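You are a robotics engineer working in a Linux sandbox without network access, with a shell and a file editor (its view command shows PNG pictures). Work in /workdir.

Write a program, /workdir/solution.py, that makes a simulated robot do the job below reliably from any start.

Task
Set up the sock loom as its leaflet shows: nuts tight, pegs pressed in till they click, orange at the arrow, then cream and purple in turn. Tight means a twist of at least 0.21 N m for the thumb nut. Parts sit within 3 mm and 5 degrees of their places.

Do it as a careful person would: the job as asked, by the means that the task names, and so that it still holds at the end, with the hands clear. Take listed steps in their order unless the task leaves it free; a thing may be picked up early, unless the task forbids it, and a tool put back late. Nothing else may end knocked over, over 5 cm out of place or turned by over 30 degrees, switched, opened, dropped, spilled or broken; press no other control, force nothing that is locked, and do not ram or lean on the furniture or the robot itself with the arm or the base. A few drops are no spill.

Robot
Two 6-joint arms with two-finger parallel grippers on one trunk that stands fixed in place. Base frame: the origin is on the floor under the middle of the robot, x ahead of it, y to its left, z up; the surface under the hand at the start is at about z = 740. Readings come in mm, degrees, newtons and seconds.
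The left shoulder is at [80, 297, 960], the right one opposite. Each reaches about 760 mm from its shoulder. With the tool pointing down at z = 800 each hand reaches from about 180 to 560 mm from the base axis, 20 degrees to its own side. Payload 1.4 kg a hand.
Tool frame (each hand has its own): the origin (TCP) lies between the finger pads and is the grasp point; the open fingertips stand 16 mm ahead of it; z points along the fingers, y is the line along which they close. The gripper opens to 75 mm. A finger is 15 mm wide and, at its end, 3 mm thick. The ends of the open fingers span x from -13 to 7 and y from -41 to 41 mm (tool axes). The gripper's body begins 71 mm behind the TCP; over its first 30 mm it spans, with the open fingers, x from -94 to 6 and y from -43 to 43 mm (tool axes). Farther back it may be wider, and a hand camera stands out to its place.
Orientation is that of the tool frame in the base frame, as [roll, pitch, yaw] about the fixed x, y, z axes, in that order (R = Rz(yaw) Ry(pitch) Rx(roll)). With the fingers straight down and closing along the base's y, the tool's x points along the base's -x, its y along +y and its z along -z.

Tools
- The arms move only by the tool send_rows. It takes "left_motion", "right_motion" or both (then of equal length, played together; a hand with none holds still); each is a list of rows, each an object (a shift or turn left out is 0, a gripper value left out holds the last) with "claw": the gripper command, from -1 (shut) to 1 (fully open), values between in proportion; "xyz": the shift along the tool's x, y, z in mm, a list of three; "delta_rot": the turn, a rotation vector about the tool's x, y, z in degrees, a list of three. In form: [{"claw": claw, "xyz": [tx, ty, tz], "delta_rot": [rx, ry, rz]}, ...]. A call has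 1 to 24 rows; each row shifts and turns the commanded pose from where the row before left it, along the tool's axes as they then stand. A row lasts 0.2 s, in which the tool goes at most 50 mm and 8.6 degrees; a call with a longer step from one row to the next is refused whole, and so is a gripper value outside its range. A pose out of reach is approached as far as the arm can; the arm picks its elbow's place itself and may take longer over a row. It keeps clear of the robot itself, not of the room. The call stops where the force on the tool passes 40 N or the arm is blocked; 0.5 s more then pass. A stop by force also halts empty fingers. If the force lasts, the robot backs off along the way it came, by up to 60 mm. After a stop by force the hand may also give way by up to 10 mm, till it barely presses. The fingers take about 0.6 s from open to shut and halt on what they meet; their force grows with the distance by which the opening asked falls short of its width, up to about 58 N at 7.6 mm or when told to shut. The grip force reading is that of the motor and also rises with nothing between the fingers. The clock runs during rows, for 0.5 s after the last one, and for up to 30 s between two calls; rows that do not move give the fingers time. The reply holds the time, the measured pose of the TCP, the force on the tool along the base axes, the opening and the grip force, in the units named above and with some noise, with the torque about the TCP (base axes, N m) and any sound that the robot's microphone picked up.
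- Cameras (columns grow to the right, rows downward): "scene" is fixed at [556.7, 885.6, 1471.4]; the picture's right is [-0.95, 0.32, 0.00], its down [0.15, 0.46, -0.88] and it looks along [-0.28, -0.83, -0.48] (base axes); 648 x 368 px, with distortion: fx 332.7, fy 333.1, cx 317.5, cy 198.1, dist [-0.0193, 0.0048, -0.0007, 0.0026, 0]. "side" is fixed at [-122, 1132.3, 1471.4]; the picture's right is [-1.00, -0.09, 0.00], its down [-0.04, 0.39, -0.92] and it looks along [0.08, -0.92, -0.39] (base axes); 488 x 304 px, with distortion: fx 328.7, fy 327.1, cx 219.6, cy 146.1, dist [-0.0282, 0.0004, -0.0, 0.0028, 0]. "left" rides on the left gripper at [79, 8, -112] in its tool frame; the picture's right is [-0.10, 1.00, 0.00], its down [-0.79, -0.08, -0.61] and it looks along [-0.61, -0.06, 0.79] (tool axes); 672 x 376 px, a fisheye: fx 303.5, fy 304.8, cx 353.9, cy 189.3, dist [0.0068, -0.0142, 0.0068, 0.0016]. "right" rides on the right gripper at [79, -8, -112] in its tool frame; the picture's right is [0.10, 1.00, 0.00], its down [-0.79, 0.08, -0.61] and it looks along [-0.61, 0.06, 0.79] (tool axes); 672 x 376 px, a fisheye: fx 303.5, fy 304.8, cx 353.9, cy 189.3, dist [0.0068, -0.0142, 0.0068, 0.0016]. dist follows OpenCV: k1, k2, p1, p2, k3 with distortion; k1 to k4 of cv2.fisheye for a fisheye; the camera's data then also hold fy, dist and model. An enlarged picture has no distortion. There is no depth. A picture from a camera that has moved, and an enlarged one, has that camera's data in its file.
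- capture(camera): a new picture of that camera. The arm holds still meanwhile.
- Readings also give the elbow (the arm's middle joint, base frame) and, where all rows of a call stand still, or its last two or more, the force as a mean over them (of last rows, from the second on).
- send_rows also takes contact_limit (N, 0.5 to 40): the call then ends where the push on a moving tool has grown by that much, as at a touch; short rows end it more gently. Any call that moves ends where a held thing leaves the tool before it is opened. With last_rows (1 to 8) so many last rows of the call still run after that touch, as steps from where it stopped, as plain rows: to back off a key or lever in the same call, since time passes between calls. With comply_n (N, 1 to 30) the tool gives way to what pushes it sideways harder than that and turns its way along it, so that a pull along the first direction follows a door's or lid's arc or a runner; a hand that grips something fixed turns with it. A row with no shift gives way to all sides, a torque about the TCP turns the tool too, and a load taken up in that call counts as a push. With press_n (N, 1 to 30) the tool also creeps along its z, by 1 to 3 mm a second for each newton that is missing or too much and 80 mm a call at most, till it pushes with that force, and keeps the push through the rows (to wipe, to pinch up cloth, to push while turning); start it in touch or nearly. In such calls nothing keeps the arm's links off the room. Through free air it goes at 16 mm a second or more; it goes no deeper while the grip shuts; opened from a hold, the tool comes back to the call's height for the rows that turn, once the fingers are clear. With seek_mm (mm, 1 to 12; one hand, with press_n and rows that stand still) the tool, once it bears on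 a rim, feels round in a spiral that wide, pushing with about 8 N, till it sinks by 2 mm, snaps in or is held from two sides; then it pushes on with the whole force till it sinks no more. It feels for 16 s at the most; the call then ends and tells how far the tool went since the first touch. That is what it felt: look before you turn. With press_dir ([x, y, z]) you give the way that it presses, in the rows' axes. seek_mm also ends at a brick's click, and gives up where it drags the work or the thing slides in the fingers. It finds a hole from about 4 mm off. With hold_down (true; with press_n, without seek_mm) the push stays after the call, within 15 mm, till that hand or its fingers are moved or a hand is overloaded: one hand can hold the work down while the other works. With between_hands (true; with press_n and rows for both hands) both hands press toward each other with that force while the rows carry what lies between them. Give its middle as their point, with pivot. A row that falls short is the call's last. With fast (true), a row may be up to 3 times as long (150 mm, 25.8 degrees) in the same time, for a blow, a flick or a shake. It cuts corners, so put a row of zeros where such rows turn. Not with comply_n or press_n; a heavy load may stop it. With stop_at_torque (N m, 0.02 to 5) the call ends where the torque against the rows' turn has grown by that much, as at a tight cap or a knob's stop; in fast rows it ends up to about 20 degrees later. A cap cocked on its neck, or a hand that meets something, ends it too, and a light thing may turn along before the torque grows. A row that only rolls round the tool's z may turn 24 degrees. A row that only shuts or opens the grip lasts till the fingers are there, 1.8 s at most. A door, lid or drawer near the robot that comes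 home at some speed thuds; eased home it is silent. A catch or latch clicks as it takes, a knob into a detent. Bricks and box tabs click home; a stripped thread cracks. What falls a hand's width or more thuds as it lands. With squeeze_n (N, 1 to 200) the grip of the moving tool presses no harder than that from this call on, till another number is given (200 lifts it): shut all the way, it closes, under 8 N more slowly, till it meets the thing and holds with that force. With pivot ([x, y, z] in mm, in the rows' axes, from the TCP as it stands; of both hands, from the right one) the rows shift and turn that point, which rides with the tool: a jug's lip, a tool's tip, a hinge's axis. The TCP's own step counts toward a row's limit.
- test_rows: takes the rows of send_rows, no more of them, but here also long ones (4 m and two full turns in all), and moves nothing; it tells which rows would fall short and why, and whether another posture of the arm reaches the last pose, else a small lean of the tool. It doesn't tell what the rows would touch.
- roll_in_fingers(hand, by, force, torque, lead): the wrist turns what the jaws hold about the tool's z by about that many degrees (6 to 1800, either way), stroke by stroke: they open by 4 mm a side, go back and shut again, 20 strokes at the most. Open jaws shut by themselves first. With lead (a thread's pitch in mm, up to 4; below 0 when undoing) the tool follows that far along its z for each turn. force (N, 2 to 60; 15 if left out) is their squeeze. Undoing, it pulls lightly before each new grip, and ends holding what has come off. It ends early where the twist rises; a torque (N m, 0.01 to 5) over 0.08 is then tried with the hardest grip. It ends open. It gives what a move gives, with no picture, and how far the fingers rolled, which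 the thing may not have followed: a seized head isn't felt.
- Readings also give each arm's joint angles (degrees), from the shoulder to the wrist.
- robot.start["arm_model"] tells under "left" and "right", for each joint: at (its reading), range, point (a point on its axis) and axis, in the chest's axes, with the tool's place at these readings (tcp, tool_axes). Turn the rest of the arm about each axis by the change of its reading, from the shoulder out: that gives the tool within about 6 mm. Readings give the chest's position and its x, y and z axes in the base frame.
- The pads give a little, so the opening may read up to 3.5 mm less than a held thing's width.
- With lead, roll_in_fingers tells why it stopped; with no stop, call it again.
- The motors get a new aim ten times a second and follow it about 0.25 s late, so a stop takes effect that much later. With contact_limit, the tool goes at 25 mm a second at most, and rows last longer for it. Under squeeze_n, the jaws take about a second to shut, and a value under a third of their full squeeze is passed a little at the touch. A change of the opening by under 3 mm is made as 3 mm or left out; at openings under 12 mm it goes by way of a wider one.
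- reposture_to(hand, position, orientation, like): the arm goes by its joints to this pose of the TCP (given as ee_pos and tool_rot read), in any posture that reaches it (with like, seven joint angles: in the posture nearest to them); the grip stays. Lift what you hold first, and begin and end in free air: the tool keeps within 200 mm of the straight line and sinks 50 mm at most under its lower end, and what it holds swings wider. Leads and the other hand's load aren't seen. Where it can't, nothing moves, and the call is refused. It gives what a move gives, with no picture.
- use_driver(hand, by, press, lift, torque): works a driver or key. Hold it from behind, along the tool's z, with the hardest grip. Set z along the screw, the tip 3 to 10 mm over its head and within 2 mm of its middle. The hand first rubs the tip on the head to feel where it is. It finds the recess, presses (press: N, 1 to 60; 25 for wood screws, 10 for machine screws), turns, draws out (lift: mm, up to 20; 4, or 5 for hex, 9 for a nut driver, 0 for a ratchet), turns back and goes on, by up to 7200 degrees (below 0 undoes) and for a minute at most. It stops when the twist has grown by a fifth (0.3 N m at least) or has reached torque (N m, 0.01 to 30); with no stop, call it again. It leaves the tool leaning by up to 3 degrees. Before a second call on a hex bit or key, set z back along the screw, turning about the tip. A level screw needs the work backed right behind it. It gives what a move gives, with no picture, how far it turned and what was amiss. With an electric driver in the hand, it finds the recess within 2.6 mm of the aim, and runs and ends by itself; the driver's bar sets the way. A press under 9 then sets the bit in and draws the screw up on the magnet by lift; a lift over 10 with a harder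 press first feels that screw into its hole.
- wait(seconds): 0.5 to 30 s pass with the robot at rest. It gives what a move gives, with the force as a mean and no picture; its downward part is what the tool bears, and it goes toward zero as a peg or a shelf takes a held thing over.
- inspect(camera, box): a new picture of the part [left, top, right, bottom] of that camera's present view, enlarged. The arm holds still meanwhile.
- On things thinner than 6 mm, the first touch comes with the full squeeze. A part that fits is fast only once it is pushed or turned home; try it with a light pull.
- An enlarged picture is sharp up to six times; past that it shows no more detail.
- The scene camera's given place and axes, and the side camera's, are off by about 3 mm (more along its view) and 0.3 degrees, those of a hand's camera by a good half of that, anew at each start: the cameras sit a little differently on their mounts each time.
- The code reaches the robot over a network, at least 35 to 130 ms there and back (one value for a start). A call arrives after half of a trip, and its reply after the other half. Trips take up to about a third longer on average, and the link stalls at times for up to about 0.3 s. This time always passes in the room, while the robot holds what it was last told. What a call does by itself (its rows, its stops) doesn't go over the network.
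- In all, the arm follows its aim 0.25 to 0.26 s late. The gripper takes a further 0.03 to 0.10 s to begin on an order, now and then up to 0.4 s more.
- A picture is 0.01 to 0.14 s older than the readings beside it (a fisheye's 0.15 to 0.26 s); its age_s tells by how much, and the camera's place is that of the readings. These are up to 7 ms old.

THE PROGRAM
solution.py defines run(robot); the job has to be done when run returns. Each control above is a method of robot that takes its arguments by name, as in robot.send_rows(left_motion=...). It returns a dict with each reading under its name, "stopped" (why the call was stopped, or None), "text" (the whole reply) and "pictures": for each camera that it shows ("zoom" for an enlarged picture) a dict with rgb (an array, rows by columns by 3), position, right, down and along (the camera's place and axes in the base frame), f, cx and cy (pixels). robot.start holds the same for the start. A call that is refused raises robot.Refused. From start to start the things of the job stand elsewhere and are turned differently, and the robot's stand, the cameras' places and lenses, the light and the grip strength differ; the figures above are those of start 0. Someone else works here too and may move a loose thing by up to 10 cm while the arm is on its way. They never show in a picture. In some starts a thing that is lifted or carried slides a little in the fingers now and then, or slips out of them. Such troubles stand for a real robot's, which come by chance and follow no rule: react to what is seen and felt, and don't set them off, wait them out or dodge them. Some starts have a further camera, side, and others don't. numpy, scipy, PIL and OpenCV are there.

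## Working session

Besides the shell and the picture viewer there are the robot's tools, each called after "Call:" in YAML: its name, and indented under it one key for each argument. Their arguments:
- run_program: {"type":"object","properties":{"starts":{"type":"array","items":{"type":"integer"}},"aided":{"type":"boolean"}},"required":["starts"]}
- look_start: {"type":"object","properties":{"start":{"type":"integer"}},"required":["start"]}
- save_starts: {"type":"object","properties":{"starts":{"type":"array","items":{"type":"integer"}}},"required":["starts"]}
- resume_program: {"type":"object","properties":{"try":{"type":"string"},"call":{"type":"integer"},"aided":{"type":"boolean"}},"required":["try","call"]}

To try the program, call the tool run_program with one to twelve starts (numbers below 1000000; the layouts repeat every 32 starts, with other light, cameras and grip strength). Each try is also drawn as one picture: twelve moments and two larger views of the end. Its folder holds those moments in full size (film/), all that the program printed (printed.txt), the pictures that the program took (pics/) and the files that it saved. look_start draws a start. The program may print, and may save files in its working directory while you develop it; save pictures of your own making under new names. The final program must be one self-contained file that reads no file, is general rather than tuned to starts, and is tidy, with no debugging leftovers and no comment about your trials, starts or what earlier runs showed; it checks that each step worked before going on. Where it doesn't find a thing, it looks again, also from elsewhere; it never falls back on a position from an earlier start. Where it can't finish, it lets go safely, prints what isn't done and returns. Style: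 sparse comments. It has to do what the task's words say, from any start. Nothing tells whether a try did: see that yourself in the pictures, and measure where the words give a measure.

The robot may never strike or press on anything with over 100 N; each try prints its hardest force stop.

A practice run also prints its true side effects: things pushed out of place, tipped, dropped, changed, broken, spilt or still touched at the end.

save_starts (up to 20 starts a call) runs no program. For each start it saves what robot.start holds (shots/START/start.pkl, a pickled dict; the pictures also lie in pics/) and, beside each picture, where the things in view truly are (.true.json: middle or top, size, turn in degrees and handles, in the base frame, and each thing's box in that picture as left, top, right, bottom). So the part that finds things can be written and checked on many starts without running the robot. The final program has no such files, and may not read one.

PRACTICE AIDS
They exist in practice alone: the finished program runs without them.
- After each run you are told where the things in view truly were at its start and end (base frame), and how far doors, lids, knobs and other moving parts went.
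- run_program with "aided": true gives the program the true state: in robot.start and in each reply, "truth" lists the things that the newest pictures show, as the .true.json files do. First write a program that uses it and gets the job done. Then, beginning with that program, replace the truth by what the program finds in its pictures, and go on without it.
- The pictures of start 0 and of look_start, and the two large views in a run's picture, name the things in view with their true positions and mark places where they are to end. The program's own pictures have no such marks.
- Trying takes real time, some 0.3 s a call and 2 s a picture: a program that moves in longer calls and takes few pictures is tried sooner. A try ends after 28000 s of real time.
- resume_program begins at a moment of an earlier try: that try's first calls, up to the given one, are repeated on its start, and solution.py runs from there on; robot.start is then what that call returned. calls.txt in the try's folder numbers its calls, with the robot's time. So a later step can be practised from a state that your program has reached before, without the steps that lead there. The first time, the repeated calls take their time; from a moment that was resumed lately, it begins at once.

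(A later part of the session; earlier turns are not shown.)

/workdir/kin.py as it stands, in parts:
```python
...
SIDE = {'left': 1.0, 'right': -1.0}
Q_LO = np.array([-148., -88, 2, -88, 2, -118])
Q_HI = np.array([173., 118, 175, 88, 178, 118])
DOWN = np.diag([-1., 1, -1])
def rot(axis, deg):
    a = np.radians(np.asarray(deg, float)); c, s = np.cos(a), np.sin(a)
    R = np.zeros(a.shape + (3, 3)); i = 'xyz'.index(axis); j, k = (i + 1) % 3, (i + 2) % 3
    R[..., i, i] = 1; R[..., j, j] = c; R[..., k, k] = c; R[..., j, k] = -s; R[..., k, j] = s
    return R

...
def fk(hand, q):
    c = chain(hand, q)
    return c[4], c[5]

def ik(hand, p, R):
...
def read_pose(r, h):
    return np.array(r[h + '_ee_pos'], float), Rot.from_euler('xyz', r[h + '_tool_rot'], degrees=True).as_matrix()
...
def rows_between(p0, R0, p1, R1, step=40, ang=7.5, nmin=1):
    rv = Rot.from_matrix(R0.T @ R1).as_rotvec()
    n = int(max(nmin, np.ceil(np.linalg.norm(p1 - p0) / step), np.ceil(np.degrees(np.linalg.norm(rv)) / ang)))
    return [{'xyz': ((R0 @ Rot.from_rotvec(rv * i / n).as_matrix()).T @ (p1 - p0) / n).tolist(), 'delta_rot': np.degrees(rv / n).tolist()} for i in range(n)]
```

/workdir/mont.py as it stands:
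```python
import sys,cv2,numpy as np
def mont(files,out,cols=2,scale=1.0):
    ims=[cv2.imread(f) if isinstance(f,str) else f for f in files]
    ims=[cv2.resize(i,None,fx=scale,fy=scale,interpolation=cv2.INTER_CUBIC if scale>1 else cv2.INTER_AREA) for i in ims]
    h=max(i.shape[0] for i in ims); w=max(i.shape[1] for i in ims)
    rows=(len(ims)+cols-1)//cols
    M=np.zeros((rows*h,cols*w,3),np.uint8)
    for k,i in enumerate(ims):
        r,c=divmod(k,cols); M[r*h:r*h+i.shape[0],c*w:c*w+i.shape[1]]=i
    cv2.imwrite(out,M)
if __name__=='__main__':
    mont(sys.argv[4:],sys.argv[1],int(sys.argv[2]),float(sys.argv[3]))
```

```bash
cd /workdir; ls runs/003_start0; python3 - <<'E'
from kin import *
np.set_printoptions(precision=2,suppress=True,linewidth=170)
L=pickle.load(open('runs/003_start0/log.pkl','rb'))
qp=None
for h,tag,q,r in L[:73]:
    qm=ik(h,*read_pose(r,h)); 
    print(h[0],tag,'%.1f'%r['time_s'],qm-q, 'd',(qm-qp) if qp is not None else '', r[h+'_ft_force'],r['stopped']); qp=qm
E
```

```text
calls.txt
film
film.png
log.pkl
pics
printed.txt
solution.py
l rep 1.0 [-0.27 -0.26 -0.67  4.09 -1.   -0.9 ] d  [1.9, -0.1, 1.6] None
l still 1.9 [-0.26 -0.2  -0.73  0.8  -0.63 -0.55] d [ 0.01  0.06 -0.06 -3.29  0.37  0.35] [1.2, 0.7, 1.8] None
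l step 2.7 [-0.42 -0.47 -0.45  0.18 -0.79 -0.68] d [ 0.09 -0.03  0.03 -0.02  0.44  0.47] [1.3, 1.0, 1.9] None
l step 3.6 [-0.29 -0.69 -0.2  -0.4  -0.68 -0.52] d [ 0.38  0.04 -0.    0.02  0.71  0.76] [-2.1, 1.0, 1.1] None
l step 4.6 [-0.16 -0.97  0.11 -0.67 -0.65 -0.35] d [ 0.37 -0.03  0.06  0.33  0.64  0.77] [-1.3, 1.3, 0.2] None
l step 5.5 [-0.37 -1.03  0.32 -0.91 -0.89 -0.68] d [ 0.04  0.18 -0.04  0.36  0.35  0.26] [-2.0, 0.6, -0.6] None
l step 6.3 [-0.54 -0.99  0.54 -1.08 -1.2  -1.06] d [ 0.08  0.29 -0.03  0.44  0.29  0.22] [-3.1, 0.8, -1.6] None
l step 7.1 [-0.46 -1.05  0.71 -0.74 -1.04 -0.78] d [ 0.33  0.19 -0.08  0.94  0.76  0.88] [-3.9, 2.0, -1.2] None
l step 8.0 [-0.46 -0.92  0.96 -0.94 -1.13 -0.89] d [ 0.25  0.38 -0.    0.4   0.51  0.49] [-4.0, 1.6, -1.3] None
l step 8.8 [-0.55 -0.89  1.13 -0.79 -1.12 -0.78] d [ 0.16  0.28 -0.08  0.74  0.61  0.71] [-5.0, 2.5, -2.8] None
l step 9.8 [-0.53 -1.    1.23 -0.73 -1.   -0.96] d [ 0.27  0.14 -0.15  0.66  0.72  0.41] [-3.8, 2.0, -1.6] None
l step 10.7 [-0.46 -0.98  1.18 -0.84 -1.04 -0.72] d [ 0.32  0.27 -0.3   0.49  0.56  0.84] [-4.7, 2.8, -1.7] None
l step 11.5 [-0.23 -0.71  0.88 -0.11 -0.46 -0.04] d [-0.02  0.02 -0.05  0.13 -0.02  0.08] [-2.8, 1.2, -1.1] None
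l step 12.3 [-0.14 -0.52  0.71  0.43  0.04  0.5 ] d [-0.15 -0.05  0.08 -0.07 -0.1  -0.06] [-2.6, 0.8, -0.3] None
l step 13.2 [ 0.   -0.27  0.42  0.79  0.54  0.68] d [-0.11 -0.   -0.04 -0.23 -0.1  -0.42] [-0.9, 0.1, 0.1] None
l step 14.0 [ 0.17 -0.06  0.24  0.92  0.77  0.87] d [-0.08 -0.04  0.07 -0.48 -0.36 -0.41] [-0.8, -0.2, 0.0] None
l step 14.9 [ 0.32  0.2  -0.11  1.03  0.66  0.73] d [-0.11  0.01 -0.1  -0.49 -0.72 -0.74] [0.6, -0.5, 0.6] None
l step 15.7 [ 0.32  0.41 -0.24  0.85  0.77  0.55] d [-0.25 -0.04  0.12 -0.78 -0.49 -0.78] [1.3, -0.2, 1.1] None
l step 16.5 [ 0.2   0.73 -0.57  0.87  0.81  0.75] d [-0.37  0.07 -0.08 -0.57 -0.55 -0.4 ] [3.1, -0.8, 1.7] None
l step 17.4 [ 0.44  0.92 -0.8   1.    1.11  0.82] d [-0.02 -0.06  0.02 -0.47 -0.3  -0.54] [3.0, -2.0, 1.5] None
l step 18.2 [ 0.53  1.07 -0.93  1.03  1.2   0.84] d [-0.15 -0.1   0.12 -0.57 -0.51 -0.57] [4.0, -1.6, 1.4] None
l step 19.0 [ 0.5   1.35 -0.93  1.04  0.99  0.76] d [-0.28  0.03  0.25 -0.59 -0.81 -0.68] [3.5, -2.0, 2.0] None
l step 19.9 [ 0.34  1.58 -0.98  0.98  0.88  0.55] d [-0.41 -0.01  0.2  -0.66 -0.71 -0.81] [5.4, -3.4, 1.0] None
l step 20.7 [ 0.4   1.34 -0.9   1.    0.87  0.92] d [-0.19 -0.49  0.33 -0.58 -0.61 -0.23] [4.3, -2.8, 0.1] None
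l step 21.5 [ 0.51  1.49 -0.9   0.86  1.11  0.87] d [-0.14 -0.1   0.25 -0.73 -0.36 -0.65] [5.2, -2.2, 1.2] None
l step 22.3 [ 0.27  1.42 -1.    1.11  1.01  0.79] d [-0.48 -0.32  0.15 -0.36 -0.7  -0.69] [4.6, -1.8, 1.9] None
l step 23.1 [ 0.53  1.45 -0.83  0.86  1.34  1.08] d [ 0.01 -0.22  0.41 -0.85 -0.27 -0.31] [5.2, -1.5, 1.1] None
l step 24.0 [ 0.46  1.34 -0.98  1.09  1.05  0.67] d [-0.32 -0.36  0.1  -0.37 -0.9  -1.  ] [4.0, -2.0, 0.7] None
l step 24.8 [ 0.67  1.34 -0.83  0.89  1.27  1.01] d [-0.04 -0.25  0.4  -0.8  -0.37 -0.26] [4.4, -2.4, 1.0] None
l step 25.7 [ 0.43  1.4  -0.88  0.89  0.95  0.65] d [-0.49 -0.19  0.2  -0.6  -0.92 -0.96] [5.3, -1.6, 1.1] None
l step 26.7 [ 0.51  1.28 -0.79  0.99  1.2   0.87] d [-0.18 -0.37  0.34 -0.5  -0.35 -0.38] [5.0, -2.4, 1.7] None
l step 27.5 [ 0.43  1.55 -1.12  1.28  0.94  0.87] d [-0.33  0.02 -0.08 -0.31 -0.86 -0.6 ] [5.7, -2.6, 1.7] None
l step 28.3 [ 0.22  1.06 -0.68  0.45  0.39  0.01] d [ 0.04 -0.24  0.2  -0.23  0.05 -0.26] [4.2, -1.2, 1.4] None
l step 29.1 [-0.01  0.77 -0.36 -0.18 -0.2  -0.57] d [ 0.02 -0.03  0.06 -0.03  0.01  0.02] [2.2, 0.0, 0.0] None
l step 30.0 [-0.02  0.54 -0.06 -0.75 -0.6  -0.85] d [0.24 0.02 0.05 0.03 0.2  0.32] [-0.1, 1.3, 0.2] None
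l step 30.8 [-0.29  0.32  0.11 -0.81 -0.91 -0.69] d [-0.02  0.03 -0.08  0.54  0.29  0.76] [0.2, 1.3, -0.6] None
l step 31.6 [-0.3   0.11  0.37 -0.88 -0.69 -0.66] d [0.24 0.04 0.01 0.53 0.83 0.63] [-0.8, 0.9, -2.2] None
l step 32.4 [-0.53 -0.14  0.55 -0.89 -1.01 -0.74] d [ 0.02 -0.   -0.07  0.59  0.28  0.52] [-1.0, 0.7, -1.1] None
l step 33.3 [-0.35 -0.32  0.75 -0.9  -0.81 -0.71] d [ 0.43  0.07 -0.05  0.59  0.8   0.62] [-2.1, 2.1, -1.0] None
l step 34.3 [-0.34 -0.54  0.95 -0.76 -0.6  -0.55] d [ 0.26  0.03 -0.06  0.75  0.8   0.76] [-3.2, 2.1, -1.6] None
l step 35.3 [-0.4  -0.79  1.2  -0.77 -0.67 -0.65] d [ 0.19 -0.    0.01  0.59  0.53  0.5 ] [-4.2, 1.3, -1.8] None
l step 36.1 [-0.41 -1.05  1.18 -0.79 -0.77 -0.72] d [ 0.24 -0.01 -0.28  0.57  0.5   0.53] [-5.0, 2.4, -2.0] None
l big 38.0 [-0.63  1.04  1.27  1.23 -1.95 -2.1 ] d [ 3.89 -1.59 -7.25 -9.58 11.35 31.65] [0.1, 1.0, -1.8] None
l still 38.8 [-0.64  0.98  1.23  1.   -1.26 -0.82] d [-0.01 -0.07 -0.04 -0.23  0.69  1.28] [-0.6, 1.3, -2.9] None
l still 39.6 [-0.63  1.    1.16  1.05 -1.25 -0.81] d [ 0.01  0.03 -0.07  0.05  0.01  0.01] [-0.7, 1.2, -2.0] None
l big 42.6 [-0.54 -0.95 -0.8  -0.41 -1.48  1.86] d [ -0.83   5.4    6.09  20.58  -0.12 -70.13] [-0.3, 0.6, 2.7] None
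l still 43.5 [-0.42 -0.9  -0.77 -0.42 -0.9   0.69] d [ 0.12  0.05  0.03 -0.    0.58 -1.17] [0.5, 0.4, 1.8] None
l still 44.3 [-0.42 -0.92 -0.73 -0.44 -0.9   0.69] d [ 0.   -0.01  0.04 -0.03  0.    0.  ] [0.5, 0.9, 1.3] None
l big 46.3 [-0.45  1.16 -1.11  1.69 -1.44 -2.14] d [  7.49  -9.06   2.6  -16.09   1.35  40.27] [4.2, -0.7, 2.2] None
l still 47.1 [-0.45  1.15 -1.13  1.22 -1.06 -0.75] d [-0.   -0.01 -0.02 -0.47  0.37  1.39] [4.0, -0.3, 2.0] None
l still 47.9 [-0.45  1.16 -1.11  1.2  -1.06 -0.75] d [ 0.    0.    0.02 -0.02  0.    0.  ] [4.5, -1.4, 2.1] None
l big 49.4 [ 0.21 -1.22  1.44  0.81  1.36 -1.26] d [-16.07   3.85  -8.67  -1.62  -5.28   7.94] [-4.5, 1.3, -2.6] None
l still 50.2 [ 0.25 -1.2   1.45  0.8   0.99 -0.55] d [ 0.04  0.02  0.01 -0.01 -0.38  0.72] [-4.2, 1.1, -1.9] None
l still 51.0 [ 0.22 -1.21  1.45  0.79  0.93 -0.49] d [-0.03 -0.01 -0.01 -0.01 -0.06  0.05] [-3.8, 0.3, -2.6] None
l big 52.7 [-0.28 -0.47 -0.81 -0.68  0.07 -0.56] d [ 8.97  0.11 13.25 19.09 -0.26  0.19] [0.4, 0.8, 1.7] None
l still 53.5 [-0.25 -0.55 -0.61 -0.46  0.04 -0.42] d [ 0.03 -0.08  0.2   0.23 -0.03  0.14] [1.3, 0.3, 1.1] None
l still 54.4 [-0.27 -0.48 -0.65 -0.4   0.   -0.44] d [-0.02  0.07 -0.04  0.06 -0.04 -0.02] [1.5, 0.4, 1.5] None
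l big 56.0 [-0.41 -0.5   1.    1.04  1.17  1.97] d [  2.05   0.07 -12.14  -4.78  -5.25 -24.81] [-2.6, 2.5, -0.6] None
l still 56.8 [-0.28 -0.51  1.    0.94  0.95  0.84] d [ 0.13 -0.01  0.   -0.1  -0.21 -1.13] [-2.3, 1.2, -2.0] None
l still 57.7 [-0.27 -0.57  1.08  0.83  0.95  0.85] d [ 0.01 -0.06  0.08 -0.11 -0.    0.01] [-3.6, 2.7, -1.6] None
l big 58.9 [ 0.63 -0.59 -0.78  1.76 -0.51  0.06] d [-5.18  7.99 10.92 -7.8   0.39  0.14] [-0.3, -0.7, 2.4] None
l still 59.7 [ 0.58 -0.59 -0.81  0.78 -0.55  0.02] d [-0.04 -0.   -0.03 -0.98 -0.04 -0.04] [0.6, -1.1, 1.1] None
l still 60.6 [ 0.64 -0.6  -0.77  0.75 -0.45  0.07] d [ 0.05 -0.01  0.04 -0.03  0.11  0.05] [0.7, -1.4, 2.5] None
l big 62.0 [-0.25  1.25  0.79 -1.08  1.74 -1.77] d [  2.37  -6.98  -7.12  10.95 -11.59  22.26] [-0.6, 1.1, -2.2] None
l still 62.8 [-0.2   1.25  0.78 -0.57  1.17 -0.26] d [ 0.05 -0.   -0.01  0.51 -0.57  1.51] [0.3, 1.1, -3.2] None
l still 63.6 [-0.18  1.25  0.76 -0.55  1.17 -0.25] d [ 0.02  0.   -0.02  0.02  0.    0.02] [0.8, 0.0, -2.0] None
l big 65.5 [ 0.28 -0.76 -1.13  2.53 -1.74  2.69] d [-14.84   5.91   4.44 -12.54  23.06 -42.23] [1.2, 0.9, 2.0] None
l still 66.3 [ 0.2  -0.79 -1.07  1.19 -1.2   0.77] d [-0.08 -0.03  0.06 -1.34  0.54 -1.92] [0.0, -1.1, 1.8] None
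l still 67.1 [ 0.19 -0.81 -1.03  1.16 -1.2   0.76] d [-0.02 -0.01  0.04 -0.03 -0.   -0.02] [0.6, -0.2, 2.0] None
l big 68.6 [-0.43  0.92  1.19 -1.41  2.13  0.67] d [  6.95  -9.19  -3.17  10.8  -22.5   -0.61] [-0.1, -0.4, -1.1] None
l still 69.4 [-0.36  0.96  1.14 -0.7   1.03  0.67] d [ 0.07  0.03 -0.05  0.71 -1.1  -0.01] [-0.3, 0.3, -2.8] None
l still 70.2 [-0.36  0.93  1.14 -0.67  1.03  0.67] d [ 0.   -0.02  0.    0.02  0.    0.  ] [-0.2, 0.6, -3.2] None
l big 71.8 [-0.47 -0.72  0.31  1.01 -1.21 -2.17] d [ 4.8   3.94 -0.04 -5.43  8.53 33.  ] [-2.1, 1.3, -0.7] None
```

```bash
cd /workdir; cat > e2.py <<'E'
def run(robot):
    r=robot.start; rng=np.random.default_rng(1); log=[]
    for h in ['left','right']:
        s=SIDE[h]
        cp=np.array([330,s*280,960.]);cR=rot('y',-10)@DOWN
        r=robot.reposture_to(hand=h,position=cp.tolist(),orientation=Rot.from_matrix(cR).as_euler('xyz',degrees=True).tolist())
        def go(p,R):
            nonlocal cp,cR,r
            rows=rows_between(cp,cR,p,R)+[{'xyz':[0,0,0]}]*3
            for i in range(0,len(rows),24): r=robot.send_rows(**{h+'_motion':rows[i:i+24]})
            cp,cR=p,R
        n=0
        while n<22:
            p=np.array([rng.uniform(370,480),-90+s*rng.uniform(-40,300),rng.uniform(835,920)])
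            R=rot('y',rng.uniform(-28,5))@rot('x',rng.uniform(-18,18))@rot('z',rng.uniform(-75,75))@DOWN
            q=ik(h,p,R)
            if not (np.all(q>Q_LO+6) and np.all(q<Q_HI-6) and q[2]>30): continue
            ok=all(np.all((qq:=ik(h,cp+(p-cp)*t,cR@Rot.from_rotvec(Rot.from_matrix(cR.T@R).as_rotvec()*t).as_matrix()))>Q_LO+3) and np.all(qq<Q_HI-3) for t in np.linspace(0,1,10))
            if not ok: continue
            go(p,R); n+=1
            x=robot.inspect(camera=h,box=[170,20,540,300])
            log.append((h,q,{k:v for k,v in r.items() if k!='pictures'},x))
        go(np.array([330,s*330,960.]),rot('y',-10)@DOWN)
    pickle.dump(log,open('log.pkl','wb'))
E
cat kin.py e2.py > solution.py
```

```text
(no output)
```

Call:
run_program:
  starts: [0,32]

```text
start 0: the program ran to its end; ended at 137 s after 92 calls; force stops 0; side effects: none; picture: runs/004_start0/film.png
truly, at the start (base frame, mm): loom bridge middle [257.0, 87.0, 757.0], turned 77.0 degrees; loom bridge middle [305.0, -237.0, 757.0], turned -90.0 degrees; thumb nut middle [315.0, -50.0, 758.0], turned -90.0 degrees; thumb nut middle [299.0, -102.0, 758.0], turned 110.0 degrees; loom peg middle [375.0, 328.0, 754.0], turned 88.0 degrees; loom peg middle [421.0, -482.0, 758.0], turned 11.0 degrees; loom peg middle [309.0, 139.0, 758.0], turned -177.0 degrees; loom peg middle [290.0, -312.0, 758.0], turned 176.0 degrees; loom peg middle [340.0, 268.0, 758.0], turned 76.0 degrees; loom peg middle [310.0, -447.0, 758.0], turned -99.0 degrees; loom peg middle [352.0, 151.0, 758.0], turned 109.0 degrees; loom peg middle [338.0, -336.0, 758.0], turned -95.0 degrees; loom peg middle [431.0, 185.0, 779.0], turned -90.0 degrees; loom peg middle [431.0, -365.0, 779.0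], turned -90.0 degrees; loom peg middle [459.0, 291.0, 758.0], turned 96.0 degrees; loom peg middle [460.0, -458.0, 758.0], turned 142.0 degrees
truly, at the end (base frame, mm): loom bridge middle [257.0, 87.0, 757.0], turned 77.0 degrees; loom bridge middle [305.0, -237.0, 757.0], turned -90.0 degrees; thumb nut middle [315.0, -50.0, 758.0], turned -90.0 degrees; thumb nut middle [299.0, -102.0, 758.0], turned 110.0 degrees; loom peg middle [375.0, 328.0, 754.0], turned 88.0 degrees; loom peg middle [421.0, -482.0, 758.0], turned 11.0 degrees; loom peg middle [309.0, 139.0, 758.0], turned -177.0 degrees; loom peg middle [290.0, -312.0, 758.0], turned 176.0 degrees; loom peg middle [340.0, 268.0, 758.0], turned 76.0 degrees; loom peg middle [310.0, -447.0, 758.0], turned -99.0 degrees; loom peg middle [352.0, 151.0, 758.0], turned 109.0 degrees; loom peg middle [338.0, -336.0, 758.0], turned -95.0 degrees; loom peg middle [431.0, 185.0, 779.0], turned -90.0 degrees; loom peg middle [431.0, -365.0, 779.0], turned -90.0 degrees; loom peg middle [459.0, 291.0, 758.0], turned 96.0 degrees; loom peg middle [460.0, -458.0, 758.0], turned 142.0 degrees

start 32: the program ran to its end; ended at 132 s after 92 calls; force stops 0; side effects: none; picture: runs/004_start32/film.png
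truly, at the start (base frame, mm): loom bridge middle [257.0, 87.0, 757.0], turned 77.0 degrees; loom bridge middle [305.0, -237.0, 757.0], turned -90.0 degrees; thumb nut middle [315.0, -50.0, 758.0], turned -90.0 degrees; thumb nut middle [299.0, -102.0, 758.0], turned 110.0 degrees; loom peg middle [375.0, 328.0, 754.0], turned 88.0 degrees; loom peg middle [421.0, -482.0, 758.0], turned 11.0 degrees; loom peg middle [309.0, 139.0, 758.0], turned -177.0 degrees; loom peg middle [290.0, -312.0, 758.0], turned 176.0 degrees; loom peg middle [340.0, 268.0, 758.0], turned 76.0 degrees; loom peg middle [310.0, -447.0, 758.0], turned -99.0 degrees; loom peg middle [352.0, 151.0, 758.0], turned 109.0 degrees; loom peg middle [338.0, -336.0, 758.0], turned -95.0 degrees; loom peg middle [431.0, 185.0, 779.0], turned -90.0 degrees; loom peg middle [431.0, -365.0, 779.0], turned -90.0 degrees; loom peg middle [459.0, 291.0, 758.0], turned 96.0 degrees; loom peg middle [460.0, -458.0, 758.0], turned 142.0 degrees
truly, at the end (base frame, mm): loom bridge middle [257.0, 87.0, 757.0], turned 77.0 degrees; loom bridge middle [305.0, -237.0, 757.0], turned -90.0 degrees; thumb nut middle [315.0, -50.0, 758.0], turned -90.0 degrees; thumb nut middle [299.0, -102.0, 758.0], turned 110.0 degrees; loom peg middle [375.0, 328.0, 754.0], turned 88.0 degrees; loom peg middle [421.0, -482.0, 758.0], turned 11.0 degrees; loom peg middle [309.0, 139.0, 758.0], turned -177.0 degrees; loom peg middle [290.0, -312.0, 758.0], turned 176.0 degrees; loom peg middle [340.0, 268.0, 758.0], turned 76.0 degrees; loom peg middle [310.0, -447.0, 758.0], turned -99.0 degrees; loom peg middle [352.0, 151.0, 758.0], turned 109.0 degrees; loom peg middle [338.0, -336.0, 758.0], turned -95.0 degrees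; loom peg middle [431.0, 185.0, 779.0], turned -90.0 degrees; loom peg middle [431.0, -365.0, 779.0], turned -90.0 degrees; loom peg middle [459.0, 291.0, 758.0], turned 96.0 degrees; loom peg middle [460.0, -458.0, 758.0], turned 142.0 degrees
```

```bash
cd /workdir; cat > c1.py <<'E'
from kin import *
from mont import mont
L=pickle.load(open('runs/004_start0/log.pkl','rb'))
ims=[]
for i in [0,3,7,12,16,23,27,31,40]:
    h,q,r,x=L[i]; im=x['pictures']['zoom']['rgb'][...,::-1].copy(); cv2.putText(im,str(i),(10,30),0,1,(0,0,255),2); ims.append(im)
mont(ims,'v/a.png',3,0.8)
print({k:v for k,v in x['pictures']['zoom'].items() if k!='rgb'}, x.keys())
for i in [0,1,30,31]:
    h,q,r,x=L[i]; z=x['pictures']['zoom']; p,R=read_pose(r,h)
    print(R.T@(z['position']-p), (R.T@np.array([z['right'],z['down'],z['along']]).T).T.round(4).tolist())
E
python3 c1.py
```

```text
{'position': array([ 388.2, -190.8,  922.1]), 'right': array([0.7719, 0.554 , 0.3119]), 'down': array([ 0.1532, -0.6382,  0.7545]), 'along': array([ 0.6171, -0.5346, -0.5775]), 'f': 420.6, 'cx': 333.2, 'cy': 396.8, 'age_s': 0.199} dict_keys(['stopped', 'text', '1.39 times; it has an f, cx and cy of its own', 'pictures'])
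[  80.19541579    8.07948379 -113.07876559] [[-0.0971, 0.9953, 0.0002], [-0.7858, -0.0765, -0.6137], [-0.6108, -0.0597, 0.7896]]
[  79.40069151    8.3217318  -113.2500727 ] [[-0.0966, 0.9953, -0.0014], [-0.7868, -0.0771, -0.6124], [-0.6097, -0.058, 0.7905]]
[  78.00734351   -7.8364864  -112.07133371] [[0.0973, 0.9953, 0.0003], [-0.7867, 0.0772, -0.6126], [-0.6097, 0.0594, 0.7905]]
[  79.1336962    -6.82881612 -111.86136686] [[0.0979, 0.9952, -0.0013], [-0.7867, 0.0766, -0.6125], [-0.6094, 0.061, 0.7905]]
```

View /workdir/v/a.png

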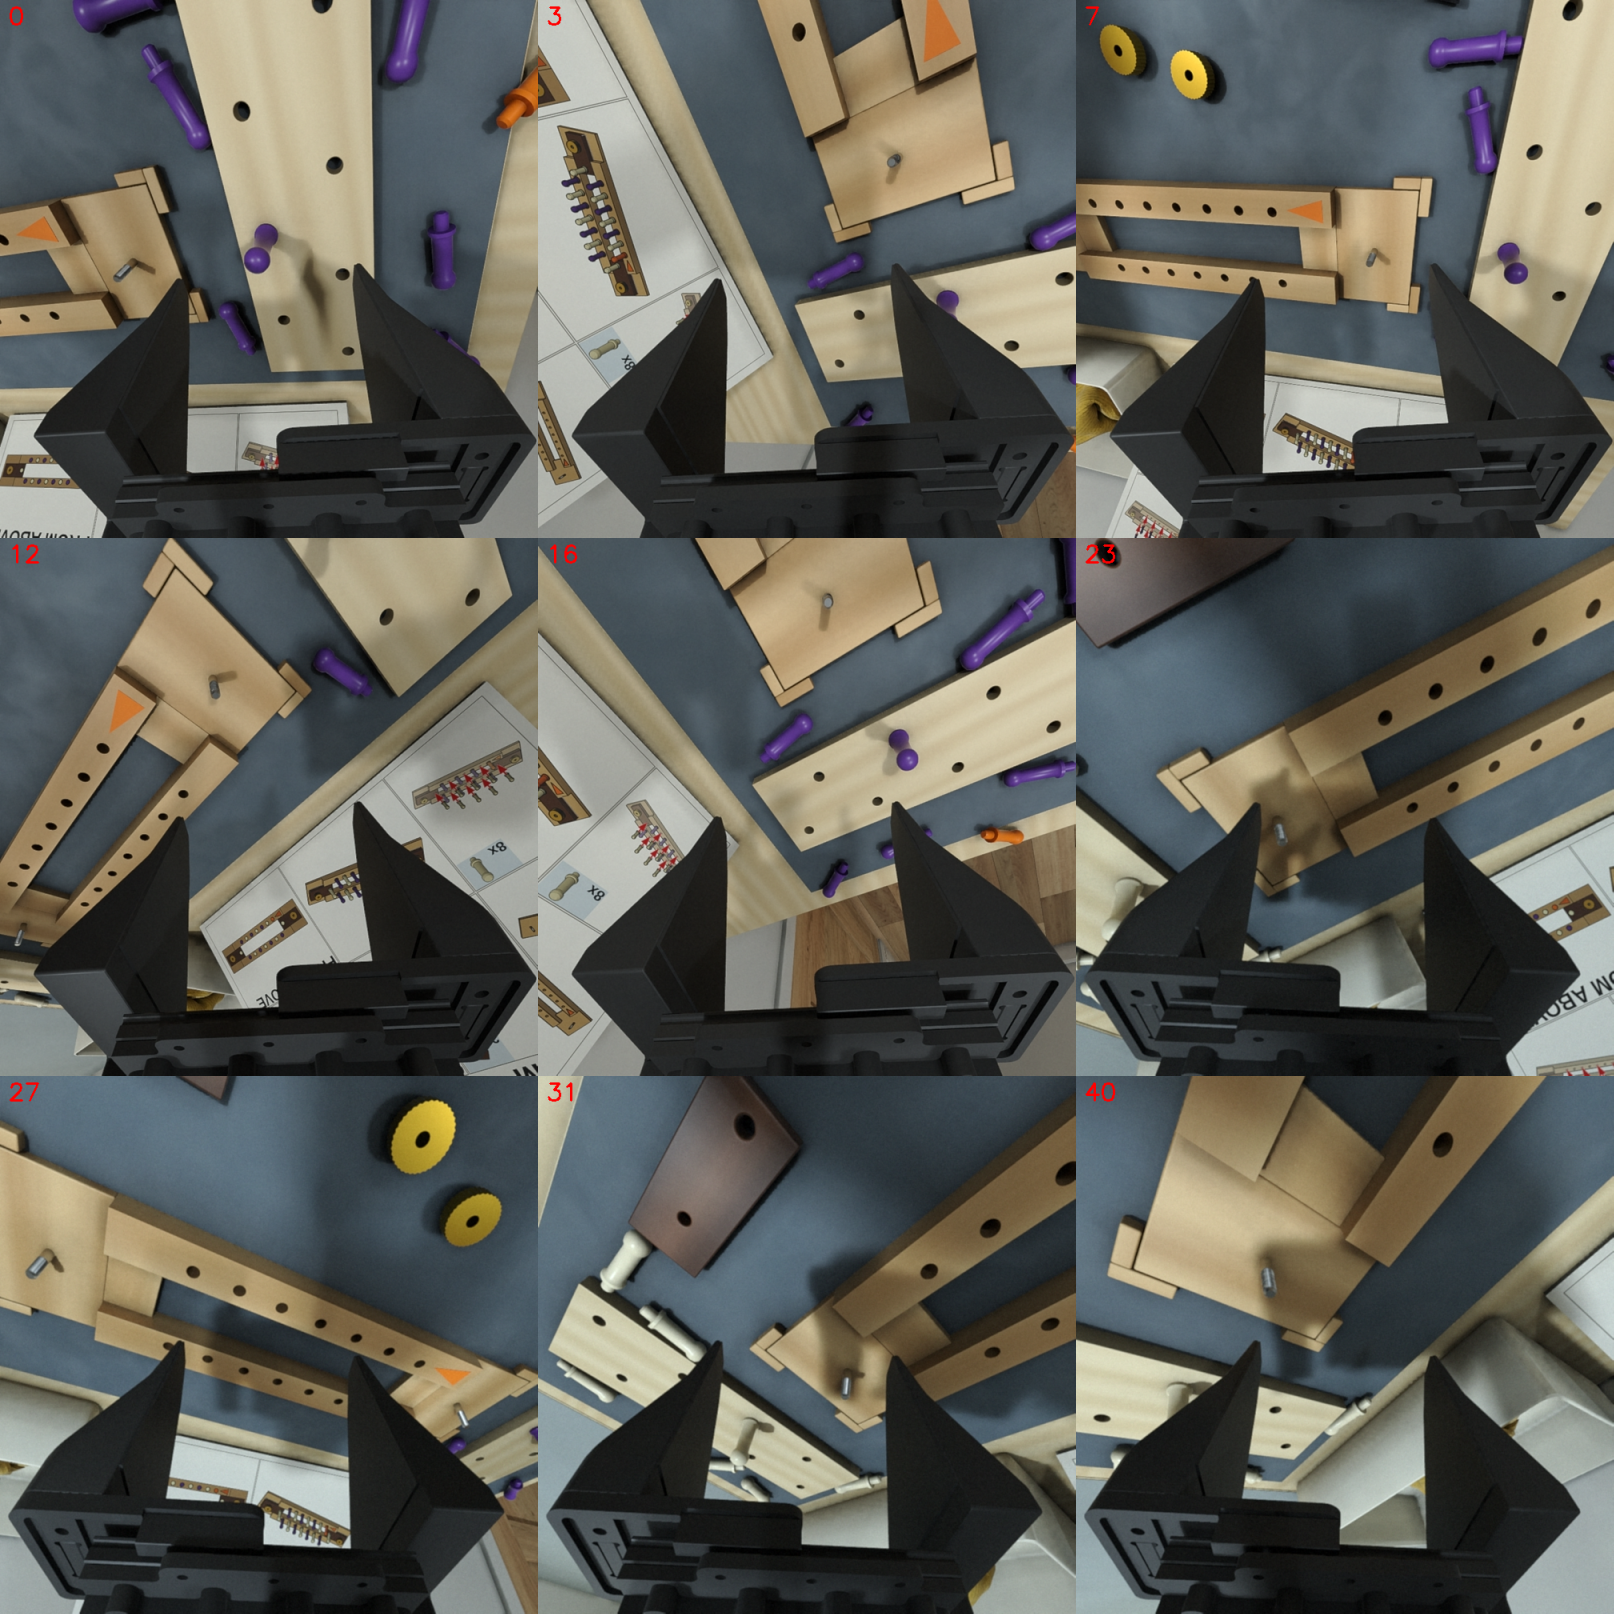

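```bash
cd /workdir; cat > c2.py <<'E'
from kin import *
from mont import mont
np.set_printoptions(precision=2,suppress=True,linewidth=170)
def holes(rgb):
    g=cv2.GaussianBlur(rgb.astype(np.float32),(0,0),0.8)
    r=g[...,0]
    bg=cv2.morphologyEx(r,cv2.MORPH_CLOSE,cv2.getStructuringElement(cv2.MORPH_ELLIPSE,(41,41)))
    m=(r<0.62*bg).astype(np.uint8)
    cs,_=cv2.findContours(m,cv2.RETR_LIST,cv2.CHAIN_APPROX_NONE)
    out=[]
    for c in cs:
        A=cv2.contourArea(c)
        if A<25 or A>1200 or len(c)<8: continue
        (x,y),(a,b),an=cv2.fitEllipse(c)
        if abs(A/(np.pi*a*b/4+1e-9)-1)>0.08 or a/b<0.35: continue
        t=np.linspace(0,2*np.pi,24,endpoint=False);Rm=rot('z',an)[:2,:2]
        ring=(np.c_[(a/2+4)*np.cos(t),(b/2+4)*np.sin(t)]@Rm.T+[x,y]).round().astype(int)
        if ring.min()<0 or ring.max()>671: continue
        col=g[ring[:,1],ring[:,0]]
        if np.any(col[:,0]<col[:,2]*1.05) or col[:,0].min()<0.55*np.median(col[:,0]): continue
        out.append((x,y))
    return np.array(out).reshape(-1,2)
def cam(z): return np.array(z['position']),np.array([z['right'],z['down'],z['along']]).T
def back(z,uv,h,C=None):
    c,R=C or cam(z); d=np.c_[(uv-[z['cx'],z['cy']])/z['f'],np.ones(len(uv))]@R.T
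    return c+d*((h-c[2])/d[:,2])[:,None]
if __name__=='__main__':
  for run in ['004_start0','004_start32']:
    L=pickle.load(open(f'runs/{run}/log.pkl','rb'))
    for hh in SIDE:
        A=[];b=[];rv=[]
        for h,q,r,x in L:
            if h!=hh: continue
            z=x['pictures']['zoom'];p,R=read_pose(r,h);A.append(np.hstack([R,np.eye(3)]));b.append(z['position']-p); rv.append(Rot.from_matrix(R.T@cam(z)[1]))
        A=np.vstack(A);b=np.hstack(b);s=np.linalg.lstsq(A,b,rcond=None)[0];print(hh,s,np.std(A@s-b))
        m=Rot.concatenate(rv).mean();print(m.as_matrix().T.round(4).tolist(),np.degrees((m.inv()*Rot.concatenate(rv)).as_rotvec()).std(0))
  L=pickle.load(open(f'runs/004_start0/log.pkl','rb'))
  for i in [7,27]:
    z=L[i][3]['pictures']['zoom'];uv=holes(z['rgb']);print(back(z,uv,775)[:,:2].round(0).tolist())
E
python3 c2.py
```

```text
left [  79.14    7.75 -112.42   -0.66    0.52    0.63] 0.18555700261472022
[[-0.0973, 0.9953, 0.0002], [-0.7864, -0.0767, -0.6129], [-0.61, -0.0598, 0.7902]] [0.04 0.05 0.07]
right [  78.89   -7.77 -112.67    0.46    0.76   -0.9 ] 0.13900916429014545
[[0.0977, 0.9952, -0.0003], [-0.7865, 0.0771, -0.6128], [-0.6098, 0.0602, 0.7903]] [0.04 0.05 0.05]
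left [  79.05    7.78 -112.11    0.18    0.87    0.78] 0.17471577551507292
[[-0.0982, 0.9952, 0.0009], [-0.7868, -0.0771, -0.6124], [-0.6094, -0.0608, 0.7905]] [0.05 0.02 0.04]
right [  79.07   -7.76 -112.47    0.8    -0.3    -0.66] 0.15685200038983801
[[0.0966, 0.9953, 0.0007], [-0.7867, 0.0768, -0.6125], [-0.6097, 0.0586, 0.7904]] [0.06 0.04 0.03]
[[473.0, 222.0], [463.0, -1.0], [457.0, -58.0], [454.0, -86.0], [452.0, -114.0], [449.0, -142.0], [446.0, -169.0], [398.0, 5.0], [396.0, -23.0], [393.0, -51.0], [391.0, -79.0], [407.0, 227.0], [388.0, -107.0], [385.0, -135.0], [383.0, -162.0], [370.0, 186.0], [307.0, -30.0], [288.0, -75.0]]
[[500.0, 3.0], [495.0, -32.0], [491.0, -66.0], [487.0, -99.0], [428.0, 38.0], [484.0, -131.0], [425.0, 2.0], [422.0, -32.0], [419.0, -65.0], [416.0, -98.0], [413.0, -129.0], [411.0, -160.0], [323.0, -26.0], [305.0, -80.0]]
```

```bash
cd /workdir; cat > c3.py <<'E'
from c2 import *
from scipy.optimize import least_squares
import sys
def model(m):
    cx,cy,pitch,hg,zl,zr=m
    P=[(cx+s*hg,cy+pitch*k,zl) for s in (-1,1) for k in range(-3,4)]
    for y0,y1 in ((185,230),(-365,-410)):
        P+=[(295+68*k,y0,zr) for k in range(4)]+[(329+68*k,y1,zr) for k in range(4)]
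    return np.array(P,float)
def proj(z,C,P):
    X=(P-C[0])@C[1]; return X[:,:2]/np.maximum(X[:,2:],1e-3)*z['f']+[z['cx'],z['cy']]
T=np.array([79.05,7.77,-112.4])
def mount(h):
    s=SIDE[h];R=np.array([[-0.0975*s,0.9952,0],[-0.7867,-0.077*s,-0.6126],[-0.6097,-0.0597*s,0.7903]]).T
    return T*[1,s,1],Rot.from_matrix(R).as_matrix()
def camq(h,q):
    p,R=fk(h,q);t,M=mount(h);return p+R@t,R@M
if __name__=='__main__':
  L=pickle.load(open(f'runs/004_start0/log.pkl','rb'))
  h,q,r,x=L[7];z=x['pictures']['zoom'];uv=holes(z['rgb'])
  idx=[27-5*0,13,11,10,9,8,7,6,5,4,3,19,2,1,0,15]; idx[0]=20
  def res(v):
    C=cam(z);C=(C[0]+v[:3],Rot.from_rotvec(v[3:6]).as_matrix()@C[1])
    return np.r_[(proj(z,C,model([v[6],v[7],v[8],v[9],775,765])[idx])-uv[:16]).ravel()]
  s=least_squares(res,[0,0,0,0,0,0,415,-90,26,33]);print(s.x,np.degrees(s.x[3:6]),s.fun.std())
E
python3 c3.py
```

```text
[  3.23  -0.76   6.69  -0.03   0.03   0.08 439.42 -89.16  29.91  32.83] [-1.62  1.79  4.74] 0.06867718979471757
```

```bash
cd /workdir; cat > c4.py <<'E'
from c3 import *
def assoc(z,C,uv,P,tol):
    pp=proj(z,C,P);front=((P-C[0])@C[1])[:,2]>30
    D=np.linalg.norm(uv[:,None]-pp[None],axis=2);D[:,~front]=1e9
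    j=D.argmin(1);ok=D[np.arange(len(uv)),j]<tol
    return np.nonzero(ok)[0],j[ok]
m0=np.array([440,-90,30,33,775,765.])
ALL={}
for run in ['004_start0','004_start32']:
  L=pickle.load(open(f'runs/{run}/log.pkl','rb'))
  for hh in SIDE:
    D=[(ik(h,*read_pose(r,h)),x['pictures']['zoom'],holes(x['pictures']['zoom']['rgb']),q) for h,q,r,x in L if h==hh]
    P=model(m0)
    def cost(o,tol):
        c=0
        for q,z,uv,_ in D:
            if len(uv)==0: continue
            C=camq(hh,q+o);d=np.linalg.norm(back(z,uv,772,C)[:,None,:2]-P[None,:,:2],axis=2).min(1);c+=np.minimum(d,tol).sum()
        return c
    from scipy.optimize import differential_evolution
    o=differential_evolution(cost,[(-6,6)]*6,args=(12,),maxiter=40,popsize=12,seed=0,polish=False).x
    print(run,hh,o,cost(o,12)/sum(len(d[2]) for d in D))
    out=[]
    for q,z,uv,qc in D:
        if len(uv)<3: continue
        C0=camq(hh,q+o);i,j=assoc(z,C0,uv,P,22)
        if len(i)<3: continue
        f=lambda v:np.r_[(proj(z,camq(hh,q+o+v),P[j])-uv[i]).ravel(),v*0.5]
        v=least_squares(f,np.zeros(6),loss='soft_l1').x
        i,j=assoc(z,camq(hh,q+o+v),uv,P,3)
        out.append(dict(q=q,qc=qc,z={k:v for k,v in z.items() if k!='rgb'},uv=uv[i],j=j,v=o+v))
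    ALL[run,hh]=out
    print([len(d['j']) for d in out])
pickle.dump(ALL,open('assoc.pkl','wb'))
E
time python3 c4.py; cat > c5.py <<'E'
from c3 import *
ALL=pickle.load(open('assoc.pkl','rb'))
D=[(k[1],d,k[0]) for k,v in ALL.items() for d in v if len(d['j'])>=8]
def res(v):
    P=model(v[:6]);P[14:22,1]+=0;P[22:,1]+=v[6]
    return np.concatenate([np.r_[(proj(d['z'],camq(h,d['q']+v[7+6*n:13+6*n]),P[d['j']])-d['uv']).ravel()] for n,(h,d,_) in enumerate(D)]+[[(v[5]-765)*10]])
v0=np.r_[440,-90,30,33,775,765,0,np.concatenate([d['v'] for h,d,_ in D])]
s=least_squares(res,v0,loss='soft_l1',f_scale=.3,max_nfev=30);print(s.x[:7],np.median(abs(s.fun)),s.fun.std())
cov=np.linalg.inv(s.jac.T@s.jac)*0.15**2;sd=np.sqrt(np.diag(cov));print(sd[:7])
for n,(h,d,run) in enumerate(D): print(run[-2:],h[0],d['q'].round(0),s.x[7+6*n:13+6*n],'sd',sd[7+6*n:13+6*n].max().round(2),'e',(d['q']-d['qc']).round(1))
E
time python3 c5.py
```

```text
004_start0 left [-1.53  0.29 -1.02  1.56 -2.26  2.55] 4.312213436741225
[7, 7, 12, 4, 10, 13, 10, 16, 5, 7, 14, 9, 16, 6, 8, 14, 6, 10, 7, 10, 9, 5]
004_start0 right [ 0.68  1.64 -2.11  3.46  3.49 -1.53] 6.819750812501911
[6, 10, 9, 14, 7, 12, 3, 13, 7, 11, 5, 8, 14, 4, 9, 12, 11, 3, 5, 6, 6]
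004_start32 left [-1.58  0.97 -1.68  1.54 -1.94  2.51] 6.915088183604429
[7, 6, 14, 4, 9, 13, 10, 16, 5, 3, 13, 9, 12, 6, 9, 13, 6, 10, 6, 9, 9, 5]
004_start32 right [-0.19  1.41 -2.22  3.81  2.   -2.94] 8.446307976390043
[7, 10, 9, 14, 6, 12, 10, 14, 8, 11, 6, 9, 14, 4, 11, 12, 11, 3, 6, 6]
[440.14 -90.18  30.01  33.   773.14 765.    -0.62] 0.04727496742094672 0.0780920647739599
[0.06 0.11 0.02 0.02 0.11 0.01 0.16]
t0 l [ 21.  25. 103.  37.  83.   7.] [-1.39 -0.55  0.23  0.76 -2.14  3.19] sd 0.1 e [ 0.1  1.8 -1.1  1.   1.   0.8]
t0 l [ 41.  19. 110.  34. 110.  91.] [-1.26 -0.48  0.35  0.44 -2.18  3.04] sd 0.07 e [ 0.2  1.4 -0.9 -0.7 -0.9 -0.6]
t0 l [40. 52. 45. 74. 98. 78.] [-1.   -0.27  0.29  0.4  -1.76  3.52] sd 0.51 e [ 0.5 -1.1  0.7 -0.5  0.9  0.6]
t0 l [ 14.  23. 100.  54.  81.  60.] [-1.43 -0.45 -0.13  0.77 -2.09  3.27] sd 0.13 e [-0.2  1.4 -0.9  0.9  0.8  0.4]
t0 l [24. 35. 77. 65. 78. 23.] [-1.54 -0.41  0.02  0.58 -1.9   3.41] sd 0.17 e [-0.3 -1.3  1.  -0.7  0.9  0.5]
t0 l [ 46.  46.  66.  43. 103.  28.] [-1.15 -0.58  1.    0.16 -1.97  3.06] sd 0.14 e [-0.  -1.1  0.7  1.1  0.3 -0.7]
t0 l [34. 39. 80. 61. 98. 25.] [-1.19 -0.41  0.45  0.11 -1.87  3.45] sd 0.11 e [ 0.1  1.5 -0.  -1.1  0.7  0.6]
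t0 l [ 33.  40.  67.  60. 100. -13.] [-1.07 -0.66  0.73  0.33 -2.24  3.42] sd 0.21 e [ 0.5 -1.   0.5  0.9 -0.7  0.9]
t0 l [23. 27. 91. 47. 95.  3.] [-1.19 -0.5   0.24  0.56 -2.27  3.34] sd 0.21 e [ 0.3  1.7 -0.8 -0.8  0.4  0.7]
t0 l [47. 39. 78. 45. 97. 55.] [-1.29 -0.62  1.01  0.06 -2.13  3.06] sd 0.14 e [ 0.1 -1.1  0.7  0.5 -0.6 -0.8]
t0 l [ 35.  41.  77.  45.  89. -20.] [-1.55 -0.61  0.62  0.52 -1.92  3.24] sd 0.21 e [-0.2 -1.2 -0.9  0.7  1.   0.8]
t0 l [27. 58. 46. 69. 79. 62.] [-1.4   0.1  -0.81  1.34 -1.85  3.17] sd 0.93 e [-0.  -1.6  0.   0.4  1.  -0.8]
t0 l [ 35.  39.  84.  56.  86. 106.] [-1.59 -0.16 -0.09  0.88 -2.01  3.15] sd 0.24 e [-0.2  1.9 -0.8  0.3 -0.7 -0.9]
t0 r [  1.  23. 111.  33.  74.  32.] [ 0.86  2.51 -4.03  5.57  2.77 -1.24] sd 0.12 e [-0.1 -1.3 -0.7  0.8  1.  -1. ]
t0 r [ 16.  46.  68.  72. 105.  46.] [ 0.31  4.37 -7.88  7.43  2.47 -1.59] sd 0.2 e [-0.2 -1.6  1.4 -0.7 -1.1 -0.7]
t0 r [18. 43. 66. 63. 83. -1.] [ 0.04  4.65 -7.5   7.41  2.82 -1.87] sd 0.29 e [-0.4  1.5  1.4 -0.1  0.7  0.8]
t0 r [ 26.  18. 108.  37.  88.   8.] [-0.24  3.18 -3.92  5.34  2.62 -2.67] sd 0.15 e [-0.1  1.3  1.1 -0.9  0.6 -0.8]
t0 r [ 41.  31.  87.  62. 104. -25.] [-0.65  3.43 -5.19  5.72  2.62 -2.84] sd 0.26 e [ 0.2 -1.2  1.1 -0.7 -1.3  0.8]
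t0 r [ 38.  27. 101.  45.  98. -30.] [-1.01  2.94 -4.34  5.77  2.64 -2.95] sd 0.17 e [-0.3 -1.3  1.2  0.4  0.7  1. ]
t0 r [ 21.  25. 106.  46. 100.  57.] [ 0.3   2.99 -4.24  5.6   2.47 -1.89] sd 0.12 e [ 0.   1.6 -0.8  0.6 -1.1  0.4]
t0 r [26. 25. 97. 53. 90. 95.] [-0.    3.25 -4.31  5.38  2.85 -2.11] sd 0.16 e [-0.3  1.8  0.8 -0.3  0.7 -0.8]
t0 r [ 14.  22. 101.  59.  97.  85.] [ 0.62  3.07 -4.6   5.35  2.87 -1.39] sd 0.1 e [-0.  -1.5  1.8 -1.1  0.5 -0.5]
t0 r [22. 54. 57. 68. 81. 48.] [ 0.01  4.37 -7.9   7.96  2.72 -1.84] sd 0.37 e [-0.3 -1.5  1.2 -0.7  0.7  0.9]
t0 r [ 14.  26. 101.  56.  92.  76.] [ 0.81  3.07 -4.52  5.55  2.58 -1.52] sd 0.08 e [ 0.3  1.7 -1.2  0.8 -0.9 -1. ]
32 l [ 21.  25. 104.  37.  83.   7.] [-1.45  0.16 -0.18  0.35 -2.12  3.26] sd 0.09 e [ 0.   1.6 -0.9  0.9  1.   0.7]
32 l [ 41.  19. 110.  34. 110.  92.] [-1.71 -0.38  0.81 -0.42 -2.22  2.48] sd 0.07 e [ 0.3  1.3 -0.5 -1.  -0.8 -0.4]
32 l [40. 52. 44. 75. 98. 78.] [-1.3  -0.14  0.66 -0.25 -1.67  3.15] sd 0.52 e [ 0.3 -0.9 -0.1 -0.1  0.5  0.5]
32 l [ 14.  23. 100.  53.  81.  61.] [-1.81 -0.16  0.31 -0.04 -2.03  3.06] sd 0.12 e [ 0.2  1.4 -0.4  0.4  0.9  0.9]
32 l [24. 34. 78. 65. 78. 23.] [-1.59  0.07 -0.06  0.05 -1.92  3.39] sd 0.17 e [-0.2 -1.7  1.5 -0.9  1.   0.7]
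32 l [ 46.  46.  66.  42. 103.  28.] [-1.54  0.14  0.15  0.17 -2.14  2.68] sd 0.15 e [-0.  -1.1  0.7  0.9  0.4 -0.6]
32 l [34. 40. 79. 62. 98. 25.] [-1.41  0.07  0.31 -0.36 -1.84  3.25] sd 0.1 e [ 0.1  2.1 -0.9 -0.6  0.7  0.8]
32 l [ 33.  40.  68.  60. 100. -13.] [-1.11  0.26 -0.22  0.29 -2.36  3.34] sd 0.3 e [ 0.4 -1.1  1.2  0.6 -0.8  0.8]
32 l [23. 27. 91. 47. 95.  2.] [-1.31  0.25 -0.32  0.27 -2.31  3.22] sd 0.18 e [-0.1  1.8 -0.9 -0.7  0.3  0.4]
32 l [47. 39. 80. 45. 97. 55.] [-1.56 -0.09  0.71 -0.27 -2.09  2.67] sd 0.14 e [ 0.1 -1.7  2.1  0.  -0.9 -1. ]
32 l [ 35.  41.  77.  45.  89. -20.] [-1.53  0.26 -0.32  0.52 -2.04  3.27] sd 0.21 e [-0.3 -1.2 -0.8  0.6  1.2  0.5]
32 l [27. 58. 45. 70. 79. 62.] [-1.71  0.49 -0.63  0.63 -2.07  2.87] sd 0.94 e [ 0.  -1.  -0.7  0.8  1.1 -0.7]
32 l [ 35.  39.  84.  56.  86. 106.] [-1.74 -0.24  0.89 -0.15 -1.76  2.91] sd 0.24 e [-0.3  2.2 -1.3  0.7 -0.8 -0.6]
32 r [  1.  23. 111.  33.  74.  33.] [ 1.03  2.65 -3.94  5.25  2.83 -1.2 ] sd 0.12 e [ 0.2 -1.1 -1.   0.8  1.  -0.7]
32 r [ 16.  46.  69.  71. 105.  46.] [ 0.38  4.46 -7.75  7.15  2.5  -1.72] sd 0.2 e [-0.2 -1.6  1.8 -1.2 -1.2 -0.8]
32 r [18. 43. 66. 63. 83. -0.] [ 0.17  4.52 -7.    6.97  2.79 -1.83] sd 0.29 e [-0.3  1.3  1.3  0.   0.9  1. ]
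32 r [ 26.  18. 109.  37.  88.   8.] [-0.17  3.2  -3.6   4.89  2.58 -2.59] sd 0.14 e [ 0.1  1.2  1.6 -1.1  0.7 -0.7]
32 r [-11.  23. 100.  55.  88. -27.] [ 1.73  2.98 -4.09  4.99  2.06 -0.52] sd 0.15 e [ 0.2  1.5 -0.8 -0.4 -0.9  0.7]
32 r [ 41.  31.  87.  62. 104. -25.] [-0.57  3.2  -4.55  5.21  2.64 -2.92] sd 0.25 e [ 0.2 -0.8  0.6 -0.5 -1.3  1.1]
32 r [ 11.  23. 108.  47.  99.  65.] [ 1.09  3.2  -4.28  5.35  2.87 -1.42] sd 0.07 e [ 0.3  1.8 -1.   0.6  0.4 -0.8]
32 r [ 38.  27. 101.  46.  99. -30.] [-0.91  2.84 -3.91  5.42  2.63 -3.  ] sd 0.16 e [-0.3 -1.1  0.9  0.5  0.8  0.9]
32 r [ 21.  25. 106.  46. 100.  57.] [ 0.44  3.19 -4.25  5.37  2.56 -1.9 ] sd 0.1 e [ 0.3  1.6 -1.1  1.  -1.2  0.8]
32 r [26. 25. 97. 52. 90. 95.] [ 0.04  3.58 -4.54  5.37  3.02 -2.17] sd 0.16 e [-0.2  2.1  0.6 -0.6  0.7 -0.9]
32 r [ 14.  22. 100.  59.  97.  85.] [ 0.68  3.44 -4.75  5.26  2.92 -1.4 ] sd 0.08 e [-0.3 -1.4  1.2 -0.6  0.7 -0.9]
32 r [22. 54. 57. 68. 81. 48.] [ 0.18  4.21 -7.48  7.44  2.9  -1.73] sd 0.36 e [-0.3 -1.5  1.  -0.5  0.7  0.9]
32 r [ 15.  26. 102.  56.  92.  76.] [ 0.92  3.4  -4.7   5.44  2.7  -1.58] sd 0.08 e [ 0.6  1.6 -0.6  0.4 -1.1 -0.9]
real	0m39.044s
user	0m38.861s
sys	0m0.231s

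real	0m26.040s
user	0m27.785s
sys	0m0.074s
```

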